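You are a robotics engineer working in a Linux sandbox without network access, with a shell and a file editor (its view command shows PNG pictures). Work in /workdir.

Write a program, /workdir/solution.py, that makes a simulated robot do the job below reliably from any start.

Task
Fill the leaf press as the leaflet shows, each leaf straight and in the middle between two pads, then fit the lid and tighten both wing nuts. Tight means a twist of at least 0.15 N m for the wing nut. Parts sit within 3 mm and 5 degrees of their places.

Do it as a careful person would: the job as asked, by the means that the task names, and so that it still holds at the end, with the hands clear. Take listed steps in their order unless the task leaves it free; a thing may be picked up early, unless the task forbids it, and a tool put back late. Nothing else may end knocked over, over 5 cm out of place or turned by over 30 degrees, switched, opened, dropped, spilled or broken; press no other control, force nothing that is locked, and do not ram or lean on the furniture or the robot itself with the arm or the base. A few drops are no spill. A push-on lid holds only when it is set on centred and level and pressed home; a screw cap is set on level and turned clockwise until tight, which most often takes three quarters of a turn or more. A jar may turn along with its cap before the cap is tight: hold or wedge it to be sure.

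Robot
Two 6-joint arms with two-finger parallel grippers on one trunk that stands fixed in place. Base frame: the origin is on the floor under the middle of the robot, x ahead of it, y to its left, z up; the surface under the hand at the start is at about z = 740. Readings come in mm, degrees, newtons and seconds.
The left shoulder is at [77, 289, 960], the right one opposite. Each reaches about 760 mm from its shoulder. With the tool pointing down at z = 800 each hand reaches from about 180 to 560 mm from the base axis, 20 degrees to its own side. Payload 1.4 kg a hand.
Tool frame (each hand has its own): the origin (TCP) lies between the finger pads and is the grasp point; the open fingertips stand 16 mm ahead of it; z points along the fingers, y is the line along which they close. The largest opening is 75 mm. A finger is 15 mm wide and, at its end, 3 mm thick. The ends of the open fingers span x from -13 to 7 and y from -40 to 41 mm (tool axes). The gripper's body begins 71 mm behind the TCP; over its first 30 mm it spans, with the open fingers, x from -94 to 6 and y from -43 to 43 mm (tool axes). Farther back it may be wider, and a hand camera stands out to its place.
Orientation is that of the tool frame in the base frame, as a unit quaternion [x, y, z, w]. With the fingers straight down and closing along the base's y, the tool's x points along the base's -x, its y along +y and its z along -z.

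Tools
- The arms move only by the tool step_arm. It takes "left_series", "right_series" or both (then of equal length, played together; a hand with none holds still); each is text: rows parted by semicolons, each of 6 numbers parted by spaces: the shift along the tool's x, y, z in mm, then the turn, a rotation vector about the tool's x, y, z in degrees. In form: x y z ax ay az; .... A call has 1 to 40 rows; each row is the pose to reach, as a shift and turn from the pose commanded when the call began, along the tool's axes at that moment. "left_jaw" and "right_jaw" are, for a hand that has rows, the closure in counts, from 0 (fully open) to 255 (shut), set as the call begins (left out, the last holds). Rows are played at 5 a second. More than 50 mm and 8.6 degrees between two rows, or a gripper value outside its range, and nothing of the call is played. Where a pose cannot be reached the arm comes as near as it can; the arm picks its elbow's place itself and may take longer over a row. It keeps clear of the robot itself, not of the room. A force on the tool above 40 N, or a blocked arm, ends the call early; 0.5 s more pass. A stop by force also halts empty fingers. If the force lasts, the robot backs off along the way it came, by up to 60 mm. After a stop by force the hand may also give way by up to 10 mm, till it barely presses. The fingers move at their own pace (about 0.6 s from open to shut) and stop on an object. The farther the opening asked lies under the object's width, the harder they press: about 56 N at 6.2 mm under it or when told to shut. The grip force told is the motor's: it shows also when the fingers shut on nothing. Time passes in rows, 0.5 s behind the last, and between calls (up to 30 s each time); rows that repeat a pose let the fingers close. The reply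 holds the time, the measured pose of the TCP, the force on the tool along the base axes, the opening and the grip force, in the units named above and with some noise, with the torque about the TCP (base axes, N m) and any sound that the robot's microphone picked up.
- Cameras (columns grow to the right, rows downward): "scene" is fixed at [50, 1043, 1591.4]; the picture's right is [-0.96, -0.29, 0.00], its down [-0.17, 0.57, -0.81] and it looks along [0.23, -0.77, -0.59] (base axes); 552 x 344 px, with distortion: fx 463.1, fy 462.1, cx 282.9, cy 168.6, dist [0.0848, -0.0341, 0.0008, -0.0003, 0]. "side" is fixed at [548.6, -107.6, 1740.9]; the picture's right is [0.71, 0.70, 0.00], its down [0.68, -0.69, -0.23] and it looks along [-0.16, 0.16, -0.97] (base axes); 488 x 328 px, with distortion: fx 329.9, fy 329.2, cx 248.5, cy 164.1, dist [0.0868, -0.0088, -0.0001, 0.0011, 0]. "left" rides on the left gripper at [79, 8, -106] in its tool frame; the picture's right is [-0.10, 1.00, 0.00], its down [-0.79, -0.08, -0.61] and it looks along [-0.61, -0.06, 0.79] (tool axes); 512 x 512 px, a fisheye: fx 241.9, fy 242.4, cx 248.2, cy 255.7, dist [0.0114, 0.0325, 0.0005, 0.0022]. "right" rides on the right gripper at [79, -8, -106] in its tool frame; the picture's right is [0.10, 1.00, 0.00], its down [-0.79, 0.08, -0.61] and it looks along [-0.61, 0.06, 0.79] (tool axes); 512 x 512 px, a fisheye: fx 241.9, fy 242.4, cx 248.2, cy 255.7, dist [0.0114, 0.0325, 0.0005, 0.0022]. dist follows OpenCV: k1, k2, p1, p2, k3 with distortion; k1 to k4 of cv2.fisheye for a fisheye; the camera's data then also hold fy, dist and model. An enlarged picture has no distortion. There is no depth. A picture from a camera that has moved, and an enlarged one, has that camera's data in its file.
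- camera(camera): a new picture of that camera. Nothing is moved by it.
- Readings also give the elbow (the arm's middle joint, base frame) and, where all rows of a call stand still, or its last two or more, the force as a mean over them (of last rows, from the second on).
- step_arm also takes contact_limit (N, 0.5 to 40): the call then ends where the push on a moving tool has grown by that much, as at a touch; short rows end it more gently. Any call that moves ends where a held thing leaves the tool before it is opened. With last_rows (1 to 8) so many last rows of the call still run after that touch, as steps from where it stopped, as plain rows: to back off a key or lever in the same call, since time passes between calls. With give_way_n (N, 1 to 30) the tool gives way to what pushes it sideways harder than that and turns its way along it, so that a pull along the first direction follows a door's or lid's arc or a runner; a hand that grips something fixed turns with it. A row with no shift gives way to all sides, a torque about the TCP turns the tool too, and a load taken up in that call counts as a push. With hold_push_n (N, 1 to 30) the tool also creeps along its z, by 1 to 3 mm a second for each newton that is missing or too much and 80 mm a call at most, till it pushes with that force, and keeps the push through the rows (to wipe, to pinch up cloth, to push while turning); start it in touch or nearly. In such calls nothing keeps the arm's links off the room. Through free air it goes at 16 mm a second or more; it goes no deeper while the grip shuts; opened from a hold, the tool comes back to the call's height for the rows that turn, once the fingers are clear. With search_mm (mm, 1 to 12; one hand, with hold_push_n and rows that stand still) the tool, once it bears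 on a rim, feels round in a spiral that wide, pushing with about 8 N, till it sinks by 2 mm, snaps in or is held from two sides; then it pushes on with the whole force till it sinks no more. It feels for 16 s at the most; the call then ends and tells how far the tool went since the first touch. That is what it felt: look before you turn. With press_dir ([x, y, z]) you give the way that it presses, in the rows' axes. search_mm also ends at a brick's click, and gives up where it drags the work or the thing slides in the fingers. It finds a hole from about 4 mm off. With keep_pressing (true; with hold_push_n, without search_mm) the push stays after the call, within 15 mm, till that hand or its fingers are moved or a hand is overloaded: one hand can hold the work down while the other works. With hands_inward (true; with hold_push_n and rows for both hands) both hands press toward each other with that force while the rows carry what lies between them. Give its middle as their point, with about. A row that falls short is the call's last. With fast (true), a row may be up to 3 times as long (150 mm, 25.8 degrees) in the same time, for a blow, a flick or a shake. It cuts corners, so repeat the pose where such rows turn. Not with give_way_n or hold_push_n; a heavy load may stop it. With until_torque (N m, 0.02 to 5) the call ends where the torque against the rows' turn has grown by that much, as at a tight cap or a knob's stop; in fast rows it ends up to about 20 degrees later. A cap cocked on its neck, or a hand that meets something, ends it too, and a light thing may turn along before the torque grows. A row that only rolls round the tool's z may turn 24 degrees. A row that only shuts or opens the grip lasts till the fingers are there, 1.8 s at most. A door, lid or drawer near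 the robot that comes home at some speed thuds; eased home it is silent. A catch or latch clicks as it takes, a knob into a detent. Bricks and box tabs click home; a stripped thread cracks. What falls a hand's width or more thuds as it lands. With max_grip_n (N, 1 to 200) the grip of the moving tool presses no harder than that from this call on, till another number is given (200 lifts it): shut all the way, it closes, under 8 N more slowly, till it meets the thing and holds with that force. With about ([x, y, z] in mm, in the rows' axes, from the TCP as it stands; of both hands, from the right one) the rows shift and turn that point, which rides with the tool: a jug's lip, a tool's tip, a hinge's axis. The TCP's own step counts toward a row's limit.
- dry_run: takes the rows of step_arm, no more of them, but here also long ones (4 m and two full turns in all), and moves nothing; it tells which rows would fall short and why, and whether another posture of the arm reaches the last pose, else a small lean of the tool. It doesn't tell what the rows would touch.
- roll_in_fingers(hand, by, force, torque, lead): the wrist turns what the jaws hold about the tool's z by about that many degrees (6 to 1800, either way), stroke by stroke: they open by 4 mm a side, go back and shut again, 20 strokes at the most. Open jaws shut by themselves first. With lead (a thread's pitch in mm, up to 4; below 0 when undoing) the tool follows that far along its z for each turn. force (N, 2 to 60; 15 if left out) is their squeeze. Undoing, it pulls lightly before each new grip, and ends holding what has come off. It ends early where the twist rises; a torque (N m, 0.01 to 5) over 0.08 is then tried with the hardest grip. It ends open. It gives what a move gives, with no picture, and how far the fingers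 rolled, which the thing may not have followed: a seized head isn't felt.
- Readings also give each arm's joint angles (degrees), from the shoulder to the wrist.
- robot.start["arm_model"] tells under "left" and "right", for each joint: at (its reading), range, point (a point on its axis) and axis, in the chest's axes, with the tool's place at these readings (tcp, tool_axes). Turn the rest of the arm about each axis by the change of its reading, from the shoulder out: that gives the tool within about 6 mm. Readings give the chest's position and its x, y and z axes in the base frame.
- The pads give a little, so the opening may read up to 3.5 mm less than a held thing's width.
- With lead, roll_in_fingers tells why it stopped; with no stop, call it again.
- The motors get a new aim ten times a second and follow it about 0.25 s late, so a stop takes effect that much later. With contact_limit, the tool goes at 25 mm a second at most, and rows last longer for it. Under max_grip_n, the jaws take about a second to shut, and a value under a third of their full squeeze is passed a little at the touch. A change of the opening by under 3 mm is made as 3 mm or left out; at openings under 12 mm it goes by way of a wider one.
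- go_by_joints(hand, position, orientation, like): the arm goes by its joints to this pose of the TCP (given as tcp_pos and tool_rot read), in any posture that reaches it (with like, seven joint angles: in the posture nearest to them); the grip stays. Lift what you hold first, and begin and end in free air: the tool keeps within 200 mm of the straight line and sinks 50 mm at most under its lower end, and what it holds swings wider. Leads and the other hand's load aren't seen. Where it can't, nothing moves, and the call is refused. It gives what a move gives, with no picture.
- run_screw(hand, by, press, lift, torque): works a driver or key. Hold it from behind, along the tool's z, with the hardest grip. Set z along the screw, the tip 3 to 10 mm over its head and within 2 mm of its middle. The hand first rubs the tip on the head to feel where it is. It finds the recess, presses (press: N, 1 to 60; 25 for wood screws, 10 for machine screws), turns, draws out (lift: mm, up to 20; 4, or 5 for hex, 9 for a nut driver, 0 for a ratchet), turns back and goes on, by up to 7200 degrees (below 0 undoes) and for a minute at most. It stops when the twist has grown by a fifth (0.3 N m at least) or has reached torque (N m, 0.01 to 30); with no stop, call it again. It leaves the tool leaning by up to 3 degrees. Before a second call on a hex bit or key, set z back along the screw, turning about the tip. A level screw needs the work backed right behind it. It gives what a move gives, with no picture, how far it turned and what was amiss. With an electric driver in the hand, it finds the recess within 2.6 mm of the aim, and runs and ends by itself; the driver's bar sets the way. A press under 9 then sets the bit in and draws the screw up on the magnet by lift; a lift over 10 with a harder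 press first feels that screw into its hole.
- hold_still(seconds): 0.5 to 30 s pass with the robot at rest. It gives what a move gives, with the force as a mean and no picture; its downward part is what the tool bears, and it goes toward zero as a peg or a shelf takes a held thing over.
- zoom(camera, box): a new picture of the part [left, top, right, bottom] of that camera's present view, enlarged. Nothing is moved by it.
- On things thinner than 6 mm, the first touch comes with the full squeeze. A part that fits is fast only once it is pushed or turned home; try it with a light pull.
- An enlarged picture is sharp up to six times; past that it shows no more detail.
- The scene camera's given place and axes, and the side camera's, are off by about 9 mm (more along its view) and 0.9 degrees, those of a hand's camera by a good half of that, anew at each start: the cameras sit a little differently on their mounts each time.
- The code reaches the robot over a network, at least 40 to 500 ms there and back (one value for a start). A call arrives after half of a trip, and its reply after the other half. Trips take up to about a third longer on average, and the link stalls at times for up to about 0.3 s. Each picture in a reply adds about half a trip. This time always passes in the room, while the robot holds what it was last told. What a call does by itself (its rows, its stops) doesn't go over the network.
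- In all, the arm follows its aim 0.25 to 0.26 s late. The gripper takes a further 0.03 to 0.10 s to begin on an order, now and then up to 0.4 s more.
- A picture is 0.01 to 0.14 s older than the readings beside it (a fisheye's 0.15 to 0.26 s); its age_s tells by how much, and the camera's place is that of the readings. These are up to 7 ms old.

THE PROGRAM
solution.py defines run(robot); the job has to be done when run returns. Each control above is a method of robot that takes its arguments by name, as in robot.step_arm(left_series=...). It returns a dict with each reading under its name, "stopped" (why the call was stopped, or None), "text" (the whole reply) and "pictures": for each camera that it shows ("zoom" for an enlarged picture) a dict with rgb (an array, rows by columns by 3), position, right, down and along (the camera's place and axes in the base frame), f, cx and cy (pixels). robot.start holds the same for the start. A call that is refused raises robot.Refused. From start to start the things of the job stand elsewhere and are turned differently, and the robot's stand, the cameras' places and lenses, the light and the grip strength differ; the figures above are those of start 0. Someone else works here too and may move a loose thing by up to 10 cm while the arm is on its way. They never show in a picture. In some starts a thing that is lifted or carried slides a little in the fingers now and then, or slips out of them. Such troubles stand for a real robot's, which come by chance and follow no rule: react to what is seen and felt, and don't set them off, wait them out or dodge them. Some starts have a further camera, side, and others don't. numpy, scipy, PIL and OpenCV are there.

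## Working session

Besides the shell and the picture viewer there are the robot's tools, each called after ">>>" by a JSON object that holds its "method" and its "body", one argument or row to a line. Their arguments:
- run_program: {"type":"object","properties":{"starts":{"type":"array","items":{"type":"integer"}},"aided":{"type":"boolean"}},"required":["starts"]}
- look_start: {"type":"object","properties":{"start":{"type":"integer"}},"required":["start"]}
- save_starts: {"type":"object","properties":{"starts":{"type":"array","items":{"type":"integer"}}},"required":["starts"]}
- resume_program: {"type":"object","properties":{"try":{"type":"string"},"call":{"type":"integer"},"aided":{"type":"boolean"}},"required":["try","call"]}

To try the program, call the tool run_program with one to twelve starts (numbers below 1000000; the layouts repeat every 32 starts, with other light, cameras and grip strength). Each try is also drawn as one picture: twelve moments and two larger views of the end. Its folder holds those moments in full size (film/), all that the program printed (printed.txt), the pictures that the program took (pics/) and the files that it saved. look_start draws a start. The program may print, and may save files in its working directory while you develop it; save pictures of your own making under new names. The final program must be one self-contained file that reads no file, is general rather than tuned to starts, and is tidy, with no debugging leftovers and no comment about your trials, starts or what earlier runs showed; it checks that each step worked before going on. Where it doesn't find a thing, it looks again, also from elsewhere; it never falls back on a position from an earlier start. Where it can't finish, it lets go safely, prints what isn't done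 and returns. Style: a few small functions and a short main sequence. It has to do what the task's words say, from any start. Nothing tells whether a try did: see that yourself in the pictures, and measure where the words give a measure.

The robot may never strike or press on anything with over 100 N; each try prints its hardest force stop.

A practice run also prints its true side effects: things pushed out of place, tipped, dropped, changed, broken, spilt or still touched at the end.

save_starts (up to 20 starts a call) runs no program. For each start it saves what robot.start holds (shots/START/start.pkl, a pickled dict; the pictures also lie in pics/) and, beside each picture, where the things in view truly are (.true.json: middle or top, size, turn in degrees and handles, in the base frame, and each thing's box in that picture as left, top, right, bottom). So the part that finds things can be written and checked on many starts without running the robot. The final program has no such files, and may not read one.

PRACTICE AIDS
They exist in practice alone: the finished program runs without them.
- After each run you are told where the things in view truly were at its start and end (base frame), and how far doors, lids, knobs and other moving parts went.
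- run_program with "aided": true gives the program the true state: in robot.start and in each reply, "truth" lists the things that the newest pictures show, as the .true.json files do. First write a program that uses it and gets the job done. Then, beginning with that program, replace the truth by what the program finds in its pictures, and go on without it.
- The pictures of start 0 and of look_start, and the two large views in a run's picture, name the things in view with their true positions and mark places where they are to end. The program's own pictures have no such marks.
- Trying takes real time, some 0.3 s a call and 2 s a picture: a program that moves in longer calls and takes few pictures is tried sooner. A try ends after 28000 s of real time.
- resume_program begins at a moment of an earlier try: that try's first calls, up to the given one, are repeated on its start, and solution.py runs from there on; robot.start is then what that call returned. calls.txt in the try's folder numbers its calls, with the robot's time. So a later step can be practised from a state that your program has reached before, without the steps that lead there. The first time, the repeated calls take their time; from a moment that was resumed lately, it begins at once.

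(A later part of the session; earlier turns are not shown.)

>>> {"method": "run_program", "body": {
  "starts": [35,44,29,24,37,34,45,49],
  "aided": true
}}

```text
start 35: the program ran to its end; ended at 1501 s after 751 calls; force stops 0; side effects: none; picture: runs/032_start35/film.png
truly, at the start (base frame, mm): press base middle [447.0, 158.0, 769.0], turned -158.0 degrees; blotting pad middle [353.0, 374.0, 754.0], turned -96.0 degrees; red oak leaf middle [420.0, 16.0, 753.0], turned -102.0 degrees; blotting pad middle [437.0, 366.0, 754.0], turned -96.0 degrees; yellow beech leaf middle [503.0, -1.0, 753.0], turned -102.0 degrees; blotting pad middle [522.0, 357.0, 754.0], turned -96.0 degrees; green salal leaf middle [336.0, 33.0, 753.0], turned -102.0 degrees; blotting pad middle [606.0, 349.0, 754.0], turned -96.0 degrees; press lid middle [561.0, -44.0, 758.0], turned 123.0 degrees; wing nut middle [610.0, 220.0, 750.0], turned -121.0 degrees; wing nut middle [564.0, 157.0, 750.0], turned -58.0 degrees; pad rest middle [479.0, 362.0, 746.0], turned -96.0 degrees; leaf rest middle [461.0, 7.0, 746.0], turned -102.0 degrees; blue t-shirt middle [548.0, -469.0, 742.0], its own corners (two of the hem, then the upper outer ends) [[296.0, -336.0, 742.0], [342.0, -666.0, 742.0], [697.0, -703.0, 743.0], [627.0, -203.0, 743.0]], the middle of its top edge [749.0, -441.0, 742.0], 100% lying open
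truly, at the end (base frame, mm): press base middle [314.0, -110.0, 769.0], turned -93.0 degrees; blotting pad middle [314.0, -110.0, 756.0], turned -93.0 degrees; red oak leaf middle [315.0, -110.0, 760.0], turned -93.0 degrees; blotting pad middle [314.0, -109.0, 763.0], turned 86.0 degrees; yellow beech leaf middle [315.0, -110.0, 766.0], turned -94.0 degrees; blotting pad middle [314.0, -111.0, 769.0], turned 86.0 degrees; green salal leaf middle [315.0, -110.0, 772.0], turned -94.0 degrees; blotting pad middle [314.0, -110.0, 775.0], turned 86.0 degrees; press lid middle [314.0, -109.0, 784.0], turned -94.0 degrees; wing nut middle [318.0, -44.0, 800.0], turned -174.0 degrees; wing nut middle [310.0, -176.0, 800.0], turned 43.0 degrees; pad rest middle [479.0, 362.0, 746.0], turned -96.0 degrees; blue t-shirt middle [548.0, -469.0, 742.0], its own corners (two of the hem, then the upper outer ends) [[296.0, -336.0, 742.0], [342.0, -666.0, 742.0], [697.0, -703.0, 743.0], [627.0, -203.0, 743.0]], the middle of its top edge [749.0, -441.0, 742.0], 100% lying open; oak tray middle [425.0, 690.0, 751.0], turned -90.0 degrees

start 44: the program ran to its end; ended at 1368 s after 726 calls; force stops 0; side effects: none; picture: runs/032_start44/film.png
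truly, at the start (base frame, mm): press base middle [378.0, 108.0, 769.0], turned -46.0 degrees; blotting pad middle [305.0, 320.0, 754.0], turned -88.0 degrees; red oak leaf middle [388.0, -110.0, 753.0], turned -101.0 degrees; blotting pad middle [390.0, 322.0, 754.0], turned -88.0 degrees; yellow beech leaf middle [471.0, -126.0, 753.0], turned -101.0 degrees; blotting pad middle [475.0, 325.0, 754.0], turned -88.0 degrees; green salal leaf middle [304.0, -94.0, 753.0], turned -101.0 degrees; blotting pad middle [560.0, 327.0, 754.0], turned -88.0 degrees; press lid middle [542.0, -118.0, 759.0], turned -26.0 degrees; wing nut middle [497.0, 94.0, 750.0], turned -111.0 degrees; wing nut middle [526.0, -22.0, 746.0], turned 158.0 degrees; leaf rest middle [429.0, -118.0, 746.0], turned -101.0 degrees; pad rest middle [432.0, 324.0, 746.0], turned -88.0 degrees; blue t-shirt middle [498.0, -519.0, 742.0], its own corners (two of the hem, then the upper outer ends) [[246.0, -386.0, 742.0], [292.0, -716.0, 742.0], [647.0, -753.0, 743.0], [577.0, -253.0, 743.0]], the middle of its top edge [699.0, -491.0, 742.0], 100% lying open
truly, at the end (base frame, mm): press base middle [292.0, 76.0, 769.0], turned -96.0 degrees; blotting pad middle [292.0, 75.0, 756.0], turned -96.0 degrees; red oak leaf middle [293.0, 75.0, 760.0], turned -96.0 degrees; blotting pad middle [292.0, 74.0, 763.0], turned 84.0 degrees; yellow beech leaf middle [293.0, 74.0, 766.0], turned -96.0 degrees; blotting pad middle [292.0, 76.0, 769.0], turned 84.0 degrees; green salal leaf middle [292.0, 75.0, 772.0], turned -96.0 degrees; blotting pad middle [292.0, 75.0, 775.0], turned 84.0 degrees; press lid middle [292.0, 75.0, 784.0], turned 84.0 degrees; wing nut middle [284.0, 10.0, 800.0], turned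 167.0 degrees; wing nut middle [299.0, 141.0, 800.0], turned 21.0 degrees; pad rest middle [432.0, 324.0, 746.0], turned -88.0 degrees; blue t-shirt middle [498.0, -519.0, 742.0], its own corners (two of the hem, then the upper outer ends) [[246.0, -386.0, 742.0], [292.0, -716.0, 742.0], [647.0, -753.0, 743.0], [577.0, -253.0, 743.0]], the middle of its top edge [699.0, -491.0, 742.0], 100% lying open; oak tray middle [375.0, 640.0, 751.0], turned -90.0 degrees; leaf rest middle [429.0, -118.0, 746.0], turned -101.0 degrees; twin vase middle [557.0, 650.0, 789.0], turned -90.0 degrees

start 29: the program ran to its end; ended at 1815 s after 894 calls; force stops 0; side effects: none; picture: runs/032_start29/film.png
truly, at the start (base frame, mm): press base middle [404.0, 21.0, 769.0], turned -107.0 degrees; blotting pad middle [384.0, 314.0, 754.0], turned -93.0 degrees; red oak leaf middle [460.0, -183.0, 753.0], turned -82.0 degrees; blotting pad middle [469.0, 310.0, 754.0], turned -93.0 degrees; yellow beech leaf middle [544.0, -171.0, 753.0], turned -82.0 degrees; blotting pad middle [554.0, 306.0, 754.0], turned -93.0 degrees; green salal leaf middle [376.0, -196.0, 753.0], turned -82.0 degrees; blotting pad middle [639.0, 302.0, 754.0], turned -93.0 degrees; press lid middle [675.0, -109.0, 752.0], turned -47.0 degrees; wing nut middle [695.0, 176.0, 746.0], turned -15.0 degrees; wing nut middle [588.0, 110.0, 750.0], turned -104.0 degrees; oak tray middle [475.0, 590.0, 751.0], turned -90.0 degrees; pad rest middle [512.0, 308.0, 746.0], turned -93.0 degrees; leaf rest middle [502.0, -177.0, 746.0], turned -82.0 degrees; twin vase middle [657.0, 600.0, 789.0], turned -90.0 degrees
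truly, at the end (base frame, mm): press base middle [407.0, 19.0, 769.0], turned -111.0 degrees; blotting pad middle [406.0, 18.0, 756.0], turned -111.0 degrees; red oak leaf middle [407.0, 19.0, 760.0], turned 69.0 degrees; blotting pad middle [407.0, 19.0, 763.0], turned -112.0 degrees; yellow beech leaf middle [407.0, 18.0, 766.0], turned 69.0 degrees; blotting pad middle [407.0, 20.0, 769.0], turned -112.0 degrees; green salal leaf middle [407.0, 20.0, 772.0], turned 69.0 degrees; blotting pad middle [407.0, 20.0, 775.0], turned -112.0 degrees; press lid middle [407.0, 20.0, 784.0], turned 68.0 degrees; wing nut middle [383.0, -42.0, 800.0], turned 151.0 degrees; wing nut middle [431.0, 81.0, 800.0], turned 27.0 degrees; pad rest middle [511.0, 308.0, 746.0], turned -93.0 degrees; oak tray middle [475.0, 590.0, 751.0], turned -90.0 degrees; leaf rest middle [496.0, -193.0, 746.0], turned -88.0 degrees; blue t-shirt middle [599.0, -569.0, 742.0], its own corners (two of the hem, then the upper outer ends) [[346.0, -436.0, 742.0], [392.0, -766.0, 742.0], [747.0, -803.0, 743.0], [677.0, -303.0, 743.0]], the middle of its top edge [799.0, -541.0, 742.0], 100% lying open; twin vase middle [657.0, 600.0, 789.0], turned -90.0 degrees
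[796] Trying again, because a wing nut did not stay on its bolt.
[952] Trying again, because the left arm was stopped: stopped in row 1 (left hand): the held thing left the tool; th
[1014] Trying again, because a wing nut lies where it cannot be taken.
[1236] Trying again, because the left arm was stopped: stopped in row 4 (left hand): the held thing left the tool; th

start 24: the program ran to its end; ended at 2166 s after 1031 calls; force stops 0; side effects: none; picture: runs/032_start24/film.png
truly, at the start (base frame, mm): press base middle [452.0, 165.0, 769.0], turned -163.0 degrees; blotting pad middle [357.0, 470.0, 754.0], turned -90.0 degrees; red oak leaf middle [412.0, -26.0, 753.0], turned -82.0 degrees; blotting pad middle [442.0, 470.0, 754.0], turned -90.0 degrees; yellow beech leaf middle [497.0, -14.0, 753.0], turned -82.0 degrees; blotting pad middle [527.0, 470.0, 754.0], turned -90.0 degrees; green salal leaf middle [328.0, -38.0, 753.0], turned -82.0 degrees; blotting pad middle [612.0, 471.0, 754.0], turned -90.0 degrees; press lid middle [581.0, -2.0, 758.0], turned -82.0 degrees; wing nut middle [495.0, 281.0, 746.0], turned -60.0 degrees; wing nut middle [591.0, 142.0, 750.0], turned -53.0 degrees; leaf rest middle [454.0, -20.0, 746.0], turned -82.0 degrees; pad rest middle [484.0, 470.0, 746.0], turned -90.0 degrees; oak tray middle [425.0, 740.0, 751.0], turned -90.0 degrees
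truly, at the end (base frame, mm): press base middle [311.0, 110.0, 769.0], turned -87.0 degrees; blotting pad middle [310.0, 111.0, 756.0], turned -87.0 degrees; red oak leaf middle [311.0, 111.0, 760.0], turned -87.0 degrees; blotting pad middle [311.0, 110.0, 763.0], turned 92.0 degrees; yellow beech leaf middle [311.0, 110.0, 766.0], turned -88.0 degrees; blotting pad middle [310.0, 110.0, 769.0], turned 93.0 degrees; green salal leaf middle [310.0, 111.0, 772.0], turned -87.0 degrees; blotting pad middle [310.0, 109.0, 775.0], turned 93.0 degrees; press lid middle [310.0, 110.0, 784.0], turned 93.0 degrees; wing nut middle [463.0, -119.0, 747.0], turned -136.0 degrees; wing nut middle [308.0, 176.0, 806.0], turned -115.0 degrees; pad rest middle [484.0, 470.0, 746.0], turned -90.0 degrees; blue t-shirt middle [548.0, -419.0, 742.0], its own corners (two of the hem, then the upper outer ends) [[296.0, -286.0, 742.0], [342.0, -616.0, 742.0], [697.0, -653.0, 743.0], [627.0, -153.0, 743.0]], the middle of its top edge [749.0, -391.0, 742.0], 100% lying open; leaf rest middle [455.0, -122.0, 746.0], turned -59.0 degrees; oak tray middle [425.0, 740.0, 751.0], turned -90.0 degrees
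[796] Trying again, because the left arm was stopped: the arm fell short.
[807] Trying again, because the left arm was stopped: stopped in row 19 (left hand): the arm was blocked; the comman
[1248] Trying again, because no loose wing nut is to be seen.
[1381] Trying again, because no loose wing nut is to be seen.
[1508] Trying again, because no loose wing nut is to be seen.
[1629] Trying again, because no loose wing nut is to be seen.
[1754] Trying again, because no loose wing nut is to be seen.
[1885] Trying again, because no loose wing nut is to be seen.
[2023] Trying again, because no loose wing nut is to be seen.
[2152] Not done, because no loose wing nut is to be seen.

start 37: the program ran to its end; ended at 1509 s after 716 calls; force stops 0; side effects: none; picture: runs/032_start37/film.png
truly, at the start (base frame, mm): press base middle [437.0, 189.0, 769.0], turned -1.0 degrees; blotting pad middle [337.0, 418.0, 754.0], turned -94.0 degrees; red oak leaf middle [451.0, -65.0, 753.0], turned -78.0 degrees; blotting pad middle [422.0, 412.0, 754.0], turned -94.0 degrees; yellow beech leaf middle [534.0, -47.0, 753.0], turned -78.0 degrees; blotting pad middle [507.0, 406.0, 754.0], turned -94.0 degrees; green salal leaf middle [368.0, -82.0, 753.0], turned -78.0 degrees; blotting pad middle [591.0, 400.0, 754.0], turned -94.0 degrees; press lid middle [607.0, -68.0, 757.0], turned 107.0 degrees; wing nut middle [618.0, 239.0, 746.0], turned 159.0 degrees; wing nut middle [506.0, 90.0, 750.0], turned -100.0 degrees; leaf rest middle [493.0, -56.0, 746.0], turned -78.0 degrees; pad rest middle [464.0, 409.0, 746.0], turned -94.0 degrees; oak tray middle [425.0, 690.0, 751.0], turned -90.0 degrees
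truly, at the end (base frame, mm): press base middle [345.0, 80.0, 769.0], turned 86.0 degrees; blotting pad middle [345.0, 80.0, 756.0], turned -94.0 degrees; red oak leaf middle [345.0, 80.0, 760.0], turned 85.0 degrees; blotting pad middle [345.0, 78.0, 763.0], turned -94.0 degrees; yellow beech leaf middle [345.0, 78.0, 766.0], turned 87.0 degrees; blotting pad middle [345.0, 80.0, 769.0], turned -94.0 degrees; green salal leaf middle [344.0, 80.0, 772.0], turned 87.0 degrees; blotting pad middle [345.0, 80.0, 775.0], turned -94.0 degrees; press lid middle [345.0, 80.0, 784.0], turned 86.0 degrees; wing nut middle [341.0, 14.0, 800.0], turned 158.0 degrees; wing nut middle [349.0, 146.0, 800.0], turned -154.0 degrees; pad rest middle [464.0, 409.0, 746.0], turned -94.0 degrees; blue t-shirt middle [548.0, -469.0, 742.0], its own corners (two of the hem, then the upper outer ends) [[296.0, -336.0, 742.0], [342.0, -666.0, 742.0], [697.0, -703.0, 743.0], [627.0, -203.0, 743.0]], the middle of its top edge [749.0, -441.0, 742.0], 100% lying open; oak tray middle [425.0, 690.0, 751.0], turned -90.0 degrees; leaf rest middle [493.0, -56.0, 746.0], turned -78.0 degrees
[574] Trying again, because the left arm was stopped: the arm fell short.

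start 34: the program ran to its end; ended at 1852 s after 790 calls; force stops 0; side effects: none; picture: runs/032_start34/film.png
truly, at the start (base frame, mm): press base middle [387.0, -18.0, 769.0], turned 107.0 degrees; blotting pad middle [365.0, 236.0, 754.0], turned -85.0 degrees; red oak leaf middle [381.0, -215.0, 753.0], turned -103.0 degrees; blotting pad middle [449.0, 244.0, 754.0], turned -85.0 degrees; yellow beech leaf middle [464.0, -234.0, 753.0], turned -103.0 degrees; blotting pad middle [534.0, 252.0, 754.0], turned -85.0 degrees; green salal leaf middle [298.0, -196.0, 753.0], turned -103.0 degrees; blotting pad middle [619.0, 260.0, 754.0], turned -85.0 degrees; press lid middle [547.0, -253.0, 758.0], turned -103.0 degrees; wing nut middle [566.0, 43.0, 746.0], turned 126.0 degrees; wing nut middle [556.0, -32.0, 750.0], turned -70.0 degrees; leaf rest middle [423.0, -225.0, 746.0], turned -103.0 degrees; oak tray middle [375.0, 540.0, 751.0], turned -90.0 degrees; pad rest middle [492.0, 248.0, 746.0], turned -85.0 degrees; twin vase middle [557.0, 550.0, 789.0], turned -90.0 degrees; blue t-shirt middle [498.0, -619.0, 742.0], its own corners (two of the hem, then the upper outer ends) [[246.0, -486.0, 742.0], [292.0, -816.0, 742.0], [647.0, -853.0, 743.0], [577.0, -353.0, 743.0]], the middle of its top edge [699.0, -591.0, 742.0], 100% lying open
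truly, at the end (base frame, mm): press base middle [419.0, 14.0, 769.0], turned 92.0 degrees; blotting pad middle [420.0, 13.0, 756.0], turned -88.0 degrees; red oak leaf middle [420.0, 11.0, 760.0], turned 89.0 degrees; blotting pad middle [420.0, 13.0, 763.0], turned -89.0 degrees; yellow beech leaf middle [423.0, 13.0, 766.0], turned 92.0 degrees; blotting pad middle [421.0, 13.0, 769.0], turned -88.0 degrees; green salal leaf middle [425.0, 12.0, 772.0], turned 91.0 degrees; blotting pad middle [420.0, 13.0, 775.0], turned -88.0 degrees; press lid middle [420.0, 13.0, 784.0], turned -88.0 degrees; wing nut middle [425.0, 164.0, 747.0], turned -105.0 degrees; wing nut middle [355.0, 49.0, 747.0], turned -113.0 degrees; oak tray middle [375.0, 540.0, 751.0], turned -90.0 degrees; leaf rest middle [423.0, -225.0, 746.0], turned -103.0 degrees; pad rest middle [492.0, 248.0, 746.0], turned -85.0 degrees; twin vase middle [557.0, 550.0, 789.0], turned -90.0 degrees; blue t-shirt middle [498.0, -619.0, 742.0], its own corners (two of the hem, then the upper outer ends) [[246.0, -486.0, 742.0], [292.0, -816.0, 742.0], [647.0, -853.0, 743.0], [577.0, -353.0, 743.0]], the middle of its top edge [699.0, -591.0, 742.0], 100% lying open
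[860] Trying again, because a wing nut did not stay on its bolt.
[888] Trying again, because the right arm was stopped: the arm fell short.
[922] Trying again, because the right arm was stopped: the arm fell short.
[973] Trying again, because the left arm was stopped: the arm fell short.
[1229] Trying again, because the right arm was stopped: the arm fell short.
[1438] Trying again, because no wing nut can be taken by its hub.
[1627] Trying again, because no wing nut can be taken by its hub.
[1842] Not done, because no wing nut can be taken by its hub.

start 45: the program ran to its end; ended at 1397 s after 702 calls; force stops 0; side effects: none; picture: runs/032_start45/film.png
truly, at the start (base frame, mm): press base middle [389.0, 152.0, 769.0], turned -31.0 degrees; blotting pad middle [395.0, 377.0, 754.0], turned -85.0 degrees; red oak leaf middle [410.0, -18.0, 753.0], turned -90.0 degrees; blotting pad middle [480.0, 384.0, 754.0], turned -85.0 degrees; yellow beech leaf middle [495.0, -15.0, 764.0], turned -89.0 degrees; blotting pad middle [565.0, 390.0, 754.0], turned -85.0 degrees; green salal leaf middle [325.0, -19.0, 753.0], turned -90.0 degrees; blotting pad middle [649.0, 397.0, 754.0], turned -85.0 degrees; press lid middle [561.0, 20.0, 757.0], turned -3.0 degrees; wing nut middle [488.0, 260.0, 750.0], turned -59.0 degrees; wing nut middle [606.0, 249.0, 750.0], turned -94.0 degrees; leaf rest middle [452.0, -18.0, 746.0], turned -90.0 degrees; oak tray middle [425.0, 690.0, 751.0], turned -90.0 degrees; pad rest middle [522.0, 387.0, 746.0], turned -85.0 degrees
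truly, at the end (base frame, mm): press base middle [317.0, 125.0, 769.0], turned -92.0 degrees; blotting pad middle [317.0, 123.0, 756.0], turned -92.0 degrees; red oak leaf middle [317.0, 124.0, 760.0], turned -92.0 degrees; blotting pad middle [317.0, 124.0, 763.0], turned 88.0 degrees; yellow beech leaf middle [315.0, 124.0, 766.0], turned -92.0 degrees; blotting pad middle [317.0, 124.0, 769.0], turned 88.0 degrees; green salal leaf middle [317.0, 124.0, 772.0], turned -93.0 degrees; blotting pad middle [317.0, 125.0, 775.0], turned 88.0 degrees; press lid middle [317.0, 125.0, 784.0], turned -92.0 degrees; wing nut middle [320.0, 191.0, 800.0], turned 33.0 degrees; wing nut middle [314.0, 59.0, 800.0], turned -12.0 degrees; pad rest middle [522.0, 387.0, 746.0], turned -85.0 degrees; blue t-shirt middle [548.0, -469.0, 742.0], its own corners (two of the hem, then the upper outer ends) [[296.0, -336.0, 742.0], [342.0, -666.0, 742.0], [697.0, -703.0, 743.0], [627.0, -203.0, 743.0]], the middle of its top edge [749.0, -441.0, 742.0], 100% lying open; oak tray middle [425.0, 690.0, 751.0], turned -90.0 degrees

start 49: the program ran to its end; ended at 1613 s after 769 calls; force stops 0; side effects: none; picture: runs/032_start49/film.png
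truly, at the start (base frame, mm): press base middle [491.0, 176.0, 769.0], turned 9.0 degrees; blotting pad middle [412.0, 336.0, 754.0], turned -83.0 degrees; red oak leaf middle [463.0, -117.0, 753.0], turned -77.0 degrees; blotting pad middle [496.0, 346.0, 754.0], turned -83.0 degrees; yellow beech leaf middle [546.0, -97.0, 753.0], turned -77.0 degrees; blotting pad middle [581.0, 356.0, 754.0], turned -83.0 degrees; green salal leaf middle [380.0, -136.0, 753.0], turned -77.0 degrees; blotting pad middle [665.0, 365.0, 754.0], turned -83.0 degrees; press lid middle [621.0, -45.0, 758.0], turned 127.0 degrees; wing nut middle [647.0, 143.0, 746.0], turned -22.0 degrees; wing nut middle [528.0, 99.0, 750.0], turned -82.0 degrees; leaf rest middle [505.0, -107.0, 746.0], turned -77.0 degrees; oak tray middle [475.0, 640.0, 751.0], turned -90.0 degrees; pad rest middle [538.0, 351.0, 746.0], turned -83.0 degrees; twin vase middle [657.0, 650.0, 789.0], turned -90.0 degrees
truly, at the end (base frame, mm): press base middle [383.0, 22.0, 769.0], turned 88.0 degrees; blotting pad middle [383.0, 22.0, 756.0], turned -92.0 degrees; red oak leaf middle [383.0, 23.0, 760.0], turned 88.0 degrees; blotting pad middle [383.0, 22.0, 763.0], turned -92.0 degrees; yellow beech leaf middle [383.0, 23.0, 766.0], turned 88.0 degrees; blotting pad middle [383.0, 24.0, 769.0], turned -92.0 degrees; green salal leaf middle [383.0, 24.0, 772.0], turned 88.0 degrees; blotting pad middle [383.0, 23.0, 775.0], turned 88.0 degrees; press lid middle [383.0, 23.0, 784.0], turned -92.0 degrees; wing nut middle [381.0, -44.0, 800.0], turned 159.0 degrees; wing nut middle [386.0, 88.0, 800.0], turned -156.0 degrees; pad rest middle [539.0, 351.0, 746.0], turned -83.0 degrees; oak tray middle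 [475.0, 640.0, 751.0], turned -90.0 degrees; blue t-shirt middle [598.0, -519.0, 742.0], its own corners (two of the hem, then the upper outer ends) [[346.0, -386.0, 742.0], [392.0, -716.0, 742.0], [747.0, -753.0, 743.0], [677.0, -253.0, 743.0]], the middle of its top edge [799.0, -491.0, 742.0], 100% lying open; leaf rest middle [505.0, -107.0, 746.0], turned -77.0 degrees
[945] Trying again, because the left arm was stopped: stopped in row 10 (left hand): the held thing left the tool; t
[973] Trying again, because the left arm was stopped: stopped in row 4 (left hand): the held thing left the tool; th
```

```bash
cd /workdir && wc -l src/*.py && ls runs | tail -20
```

```text
  103 src/a_geometry.py
  147 src/b_shapes.py
  347 src/c_vision.py
  405 src/d_arm.py
  207 src/e_cell.py
  345 src/f_layers.py
  400 src/g_nuts.py
   30 src/z_main.py
 1984 total
027_start29
027_start3
027_start5
027_start8
028_start0
028_start1
028_start20
028_start6
029_start0
029_start20
030_start24
031_start24
032_start24
032_start29
032_start34
032_start35
032_start37
032_start44
032_start45
032_start49
```

```bash
cd /workdir && cat src/a_geometry.py src/b_shapes.py
```

```text
"""Fills a leaf press with pads and leaves, fits the lid and tightens both wing nuts.

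Lengths are in mm and angles in degrees unless a name says otherwise. Poses are 4 x 4 matrices.
The arms' readings are only roughly true, so every grasp and every placing is measured with the
hand's camera, by fitting the known outline of the part to an enlarged picture.
"""
from contextlib import suppress
from itertools import islice, product

import cv2
import numpy as np
from numpy.linalg import inv, norm
from scipy.spatial.transform import Rotation

TABLE = 740.0
UP = np.array([0.0, 0.0, 1.0])


class Trouble(Exception):
    """A step did not work out."""


# ---------------------------------------------------------------- geometry

def shift(x=0.0, y=0.0, z=0.0):
    T = np.eye(4)
    T[:3, 3] = x, y, z
    return T


def turn(x=0.0, y=0.0, z=0.0):
    """A turn given as a rotation vector."""
    T = np.eye(4)
    T[:3, :3] = cv2.Rodrigues(np.radians([x, y, z]))[0]
    return T


def from_six(v):
    return shift(*v[:3]) @ turn(*v[3:])


def to_six(T):
    return np.r_[T[:3, 3], np.degrees(cv2.Rodrigues(T[:3, :3])[0][:, 0])]


def frame(origin, axes):
    T = shift(*origin)
    T[:3, :3] = Rotation.from_matrix(np.array(axes).T).as_matrix()
    return T


def carry(T, points):
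    return np.asarray(points, float) @ T[:3, :3].T + T[:3, 3]


def level(x, y, z, yaw):
    return shift(x, y, z) @ turn(z=yaw)


def yaw_of(T):
    return np.degrees(np.arctan2(T[1, 0], T[0, 0]))


def tilt_of(T):
    return np.degrees(np.arccos(np.clip(T[2, 2], -1, 1)))


def flattened(T, pivot=np.zeros(3), height=None):
    """The level pose that leaves a point of the part where T has it, or puts it at the given height."""
    x, y, z = carry(T, pivot)
    return level(x, y, z if height is None else height, yaw_of(T)) @ shift(*-pivot)


def wrap(angle, period=360):
    return (angle + period / 2) % period - period / 2


def apart(A, B):
    """Level distance between two poses."""
    return norm(A[:2, 3] - B[:2, 3])


def between(A, B, share):
    v = to_six(inv(A) @ B)
    return A @ from_six(v * share)


def box(x, y, low, high):
    return np.array([[i * x, j * y, z] for i in (-1, 1) for j in (-1, 1) for z in (low, high)], float)


def circle(x, radius, z, count=20):
    a = np.linspace(0, 2 * np.pi, count, endpoint=False)
    return np.c_[x + radius * np.cos(a), radius * np.sin(a), np.full(count, z)]


def cylinder(x, radius, low, high):
    return np.r_[circle(x, radius, low), circle(x, radius, high)]


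def rectangle(x, y, z):
    return np.array([[x, y, z], [-x, y, z], [-x, -y, z], [x, -y, z]], float)

# ---------------------------------------------------------------- what the parts look like

HALF_LENGTH, HALF_WIDTH = 80.0, 28.0
BOLT_X, BOLT_RADIUS, BOLT_TOP, CHAMFER, HOLE_RADIUS = 66.0, 3.0, 56.2, 0.6, 4.0
ENDS = (-BOLT_X, BOLT_X)
BOARD, PAD, LEAF, REST, FEET = 12.0, 4.5, 2.0, 12.0, 2.0
FULL = 2 * BOARD + 4 * PAD + 3 * LEAF
HUB_RADIUS, HUB_HEIGHT, WING_HALF = 7.5, 8.5, 1.4
WING = [(5.9, 2.2), (17.4, 7.8), (18.3, 9.2), (19.5, 17.2), (17.5, 20.1), (11.3, 20.1), (5.2, 8.1)]
NUT_ON_SIDE = 116.0
NUT_LOOKS = 0.98
"""Shiny brass loses its very edge in a picture, so a nut looks this much smaller."""
TIP = 16.0
BLADES = {
    "red": [0.8, 2.9, 4.2, 5.7, 8.1, 11.1, 13.1, 13.0, 12.1, 12.8, 15.8, 18.9,
            19.2, 16.7, 14.2, 14.3, 16.1, 16.9, 14.7, 10.9, 8.0, 6.6, 4.8, 0.7],
    "yellow": [1.1, 5.1, 8.0, 10.5, 12.6, 14.5, 15.9, 17.2, 18.2, 18.8, 19.3, 19.4,
               19.3, 19.0, 18.3, 17.4, 16.3, 14.9, 13.3, 11.5, 9.4, 7.1, 4.4, 0.5],
    "green": [1.3, 7.8, 11.1, 13.7, 15.6, 17.0, 18.1, 18.8, 19.2, 19.4, 19.3, 18.9,
              18.4, 17.7, 16.8, 15.8, 14.5, 13.1, 11.6, 9.9, 8.1, 6.1, 3.9, 0.6],
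}
"""Half widths of each leaf from stem to tip, at the stations below."""
STATIONS = np.linspace(-42, 50, 24)

INKS = {
    "wood": lambda r, g, b: r - 0.8 * g,
    "pad": lambda r, g, b: 0.6 * b,
    "red": lambda r, g, b: 0.6 * (r - g),
    "yellow": lambda r, g, b: 0.6 * (g - b) + 0.15 * r,
    "green": lambda r, g, b: 0.6 * (g - b),
    "brass": lambda r, g, b: 120 * np.clip((r - b) / (np.maximum(r, g) + 20), 0.05, 0.62),
}
"""For each material, a mix of the colour channels that drops where its outline is left."""


def colour_mask(material, rgb):
    """Which pixels have the material's colour."""
    r, g, b = np.moveaxis(rgb, -1, 0)
    value = np.maximum(rgb.max(-1), 1)
    red, yellow = (r - g) / value, (g - b) / value
    table = (red < -0.035) & (yellow > 0.03) & (yellow < 0.33)
    if material == "table":
        return table
    if material == "wood":
        return (red > 0.005) & (red < 0.33) & (yellow > 0.075) & (yellow < 0.4) & (value > 105)
    if material == "pad":
        return (abs(red) < 0.1) & (abs(yellow) < 0.11) & (red + yellow < 0.17) & (value > 110) & ~table
    if material == "red":
        return (red > 0.33) & (yellow < 0.36 * red) & (value > 90)
    if material == "yellow":
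        bleached = (value > 210) & (red > -0.06) & (yellow > 0.14 + 1.3 * np.maximum(red, 0))
        return bleached | (red > 0) & (red < 0.33) & (yellow > 0.36) & (value > 120)
    if material == "green":
        return (red < -0.1) & (yellow > np.where(value > 215, 0.25, 0.34)) & (value > 70)
    return (red > -0.08) & (red < 0.45) & (red + yellow > 0.36) & (yellow > 0.24) & (value > 20)


class Shape:
    """A part's outline in its own frame, whose origin is in the middle of its underside.

    solids are convex pieces that merge into one silhouette, loops are flat outlines, holes are
    rims with the material outside, and posts are bare steel that stands in front of the rest.
    slop is how far the real outline may stray from this one.
    """

    def __init__(self, material, solids=(), loops=(), holes=(), posts=(), slop=0.0):
        self.material, self.solids, self.loops, self.holes, self.posts = material, solids, loops, holes, posts
        self.slop, self.points = slop, np.vstack([*solids, *loops, *posts])
        self.spacing = np.clip(max(norm(np.ptp(piece, axis=0)) for piece in [*solids, *loops, *posts]) / 70, 0.6, 2.5)


def bolts(height, ends=ENDS):
    """What stands out of a press that is filled to this height."""
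    return [np.r_[cylinder(x, BOLT_RADIUS, height, BOLT_TOP - CHAMFER), circle(x, BOLT_RADIUS - CHAMFER, BOLT_TOP)]
            for x in ends]


def top_shape(height):
    """A press that is filled to this height. Its layers have some play on the bolts."""
    if height == BOARD:
        return Shape("wood", solids=[box(HALF_LENGTH, HALF_WIDTH, 0, BOARD)], posts=bolts(BOARD))
    if height < FULL:
        return Shape("pad", loops=[rectangle(HALF_LENGTH, HALF_WIDTH, height)], slop=1.6)
    return Shape("wood", solids=[box(HALF_LENGTH, HALF_WIDTH, 0, FULL)], slop=1.6)


def rims(z):
    return [circle(x, HOLE_RADIUS, z) for x in ENDS]


def leaf_shape(colour):
    edge = np.c_[np.r_[-50, STATIONS], np.r_[0.7, BLADES[colour]], np.full(len(STATIONS) + 1, LEAF)]
    return Shape(colour, loops=[np.r_[edge, edge[::-1] * [1, -1, 1]]])


def nut_shape(T=np.eye(4)):
    wing = np.array([[x, y, z] for x, z in WING for y in (-WING_HALF, WING_HALF)])
    pieces = cylinder(0, HUB_RADIUS, 0, HUB_HEIGHT), wing, wing * [-1, 1, 1]
    return Shape("brass", solids=[carry(T, NUT_LOOKS * piece) for piece in pieces])


def finger_outline(width, sign):
    """The end of one finger as the hand's camera sees it, in the tool frame."""
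    edge = [(-17, 0, 0.5), (-5.5, 0, 15.8), (5, 0, 15.8), (6, 1.6, 16), (6, 3, 14.2), (6, 5, 2.5), (6, 7.3, -10)]
    return (np.array(edge) + [0, width / 2, 0]) * [1, sign, 1]


def finger_solid(width, sign):
    corners = [(-5.5, 0, 16), (6, 0, 16), (6, 3, 15), (-5.5, 3, 16),
               (6, 0, -71), (6, 34, -71), (-94, 0, -71), (-94, 12, -71)]
    return (np.array(corners) + [0, width / 2, 0]) * [1, sign, 1]


def fingertips(width):
    return box(5.75, width / 2 + 1.5, TIP, TIP)


def lowest(T, points):
    return carry(T, points)[:, 2].min()


PALM = box(50, 50, -160, -71) + [-44, 0, 0]
HULL = np.array([(x, y, z) for y in (-45, -15, 15, 45) for x, z in
                 [(-60, -28), (-91, -46), (-94, -100), (-94, -150), (-94, -210), (-45, -71), (6, -71), (6, -150)]]
                + [(x, y, z) for y in (-18, 18) for x, z in [(30, -45), (45, -95), (89, -96), (104, -116)]], float)
"""Points on the gripper's body, wrist, camera and the camera's line of sight, in the tool frame."""


class Kind:
    """One sort of flat part: how it looks, how it is held, and on which side to look for it first."""

    def __init__(self, name, shape, thickness, width, squeeze, depth, side):
        self.name, self.shape, self.thickness, self.side = name, shape, thickness, side
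        self.width, self.squeeze, self.depth = width, squeeze, depth
        self.is_leaf = shape.material in BLADES
        self.corners = shape.loops[0] if self.is_leaf else rectangle(HALF_LENGTH, HALF_WIDTH, 0)


BASE = Kind("press base", top_shape(BOARD), BOARD, 56, squeeze=30, depth=0.5, side=0)
LID = Kind("lid", Shape("wood", solids=[box(HALF_LENGTH, HALF_WIDTH, 0, BOARD)], holes=rims(BOARD)),
           BOARD, 56, squeeze=30, depth=2, side=-1)
BLOTTER = Kind("pad", Shape("pad", loops=[rectangle(HALF_LENGTH, HALF_WIDTH, PAD)], holes=rims(PAD)),
               PAD, 56, squeeze=15, depth=7, side=1)
RED, YELLOW, GREEN = (Kind(colour + " leaf", leaf_shape(colour), LEAF, 40, squeeze=6, depth=7, side=-1)
                      for colour in BLADES)
LAYERS = [BLOTTER, RED, BLOTTER, YELLOW, BLOTTER, GREEN, BLOTTER, LID]
NUT = nut_shape()
```

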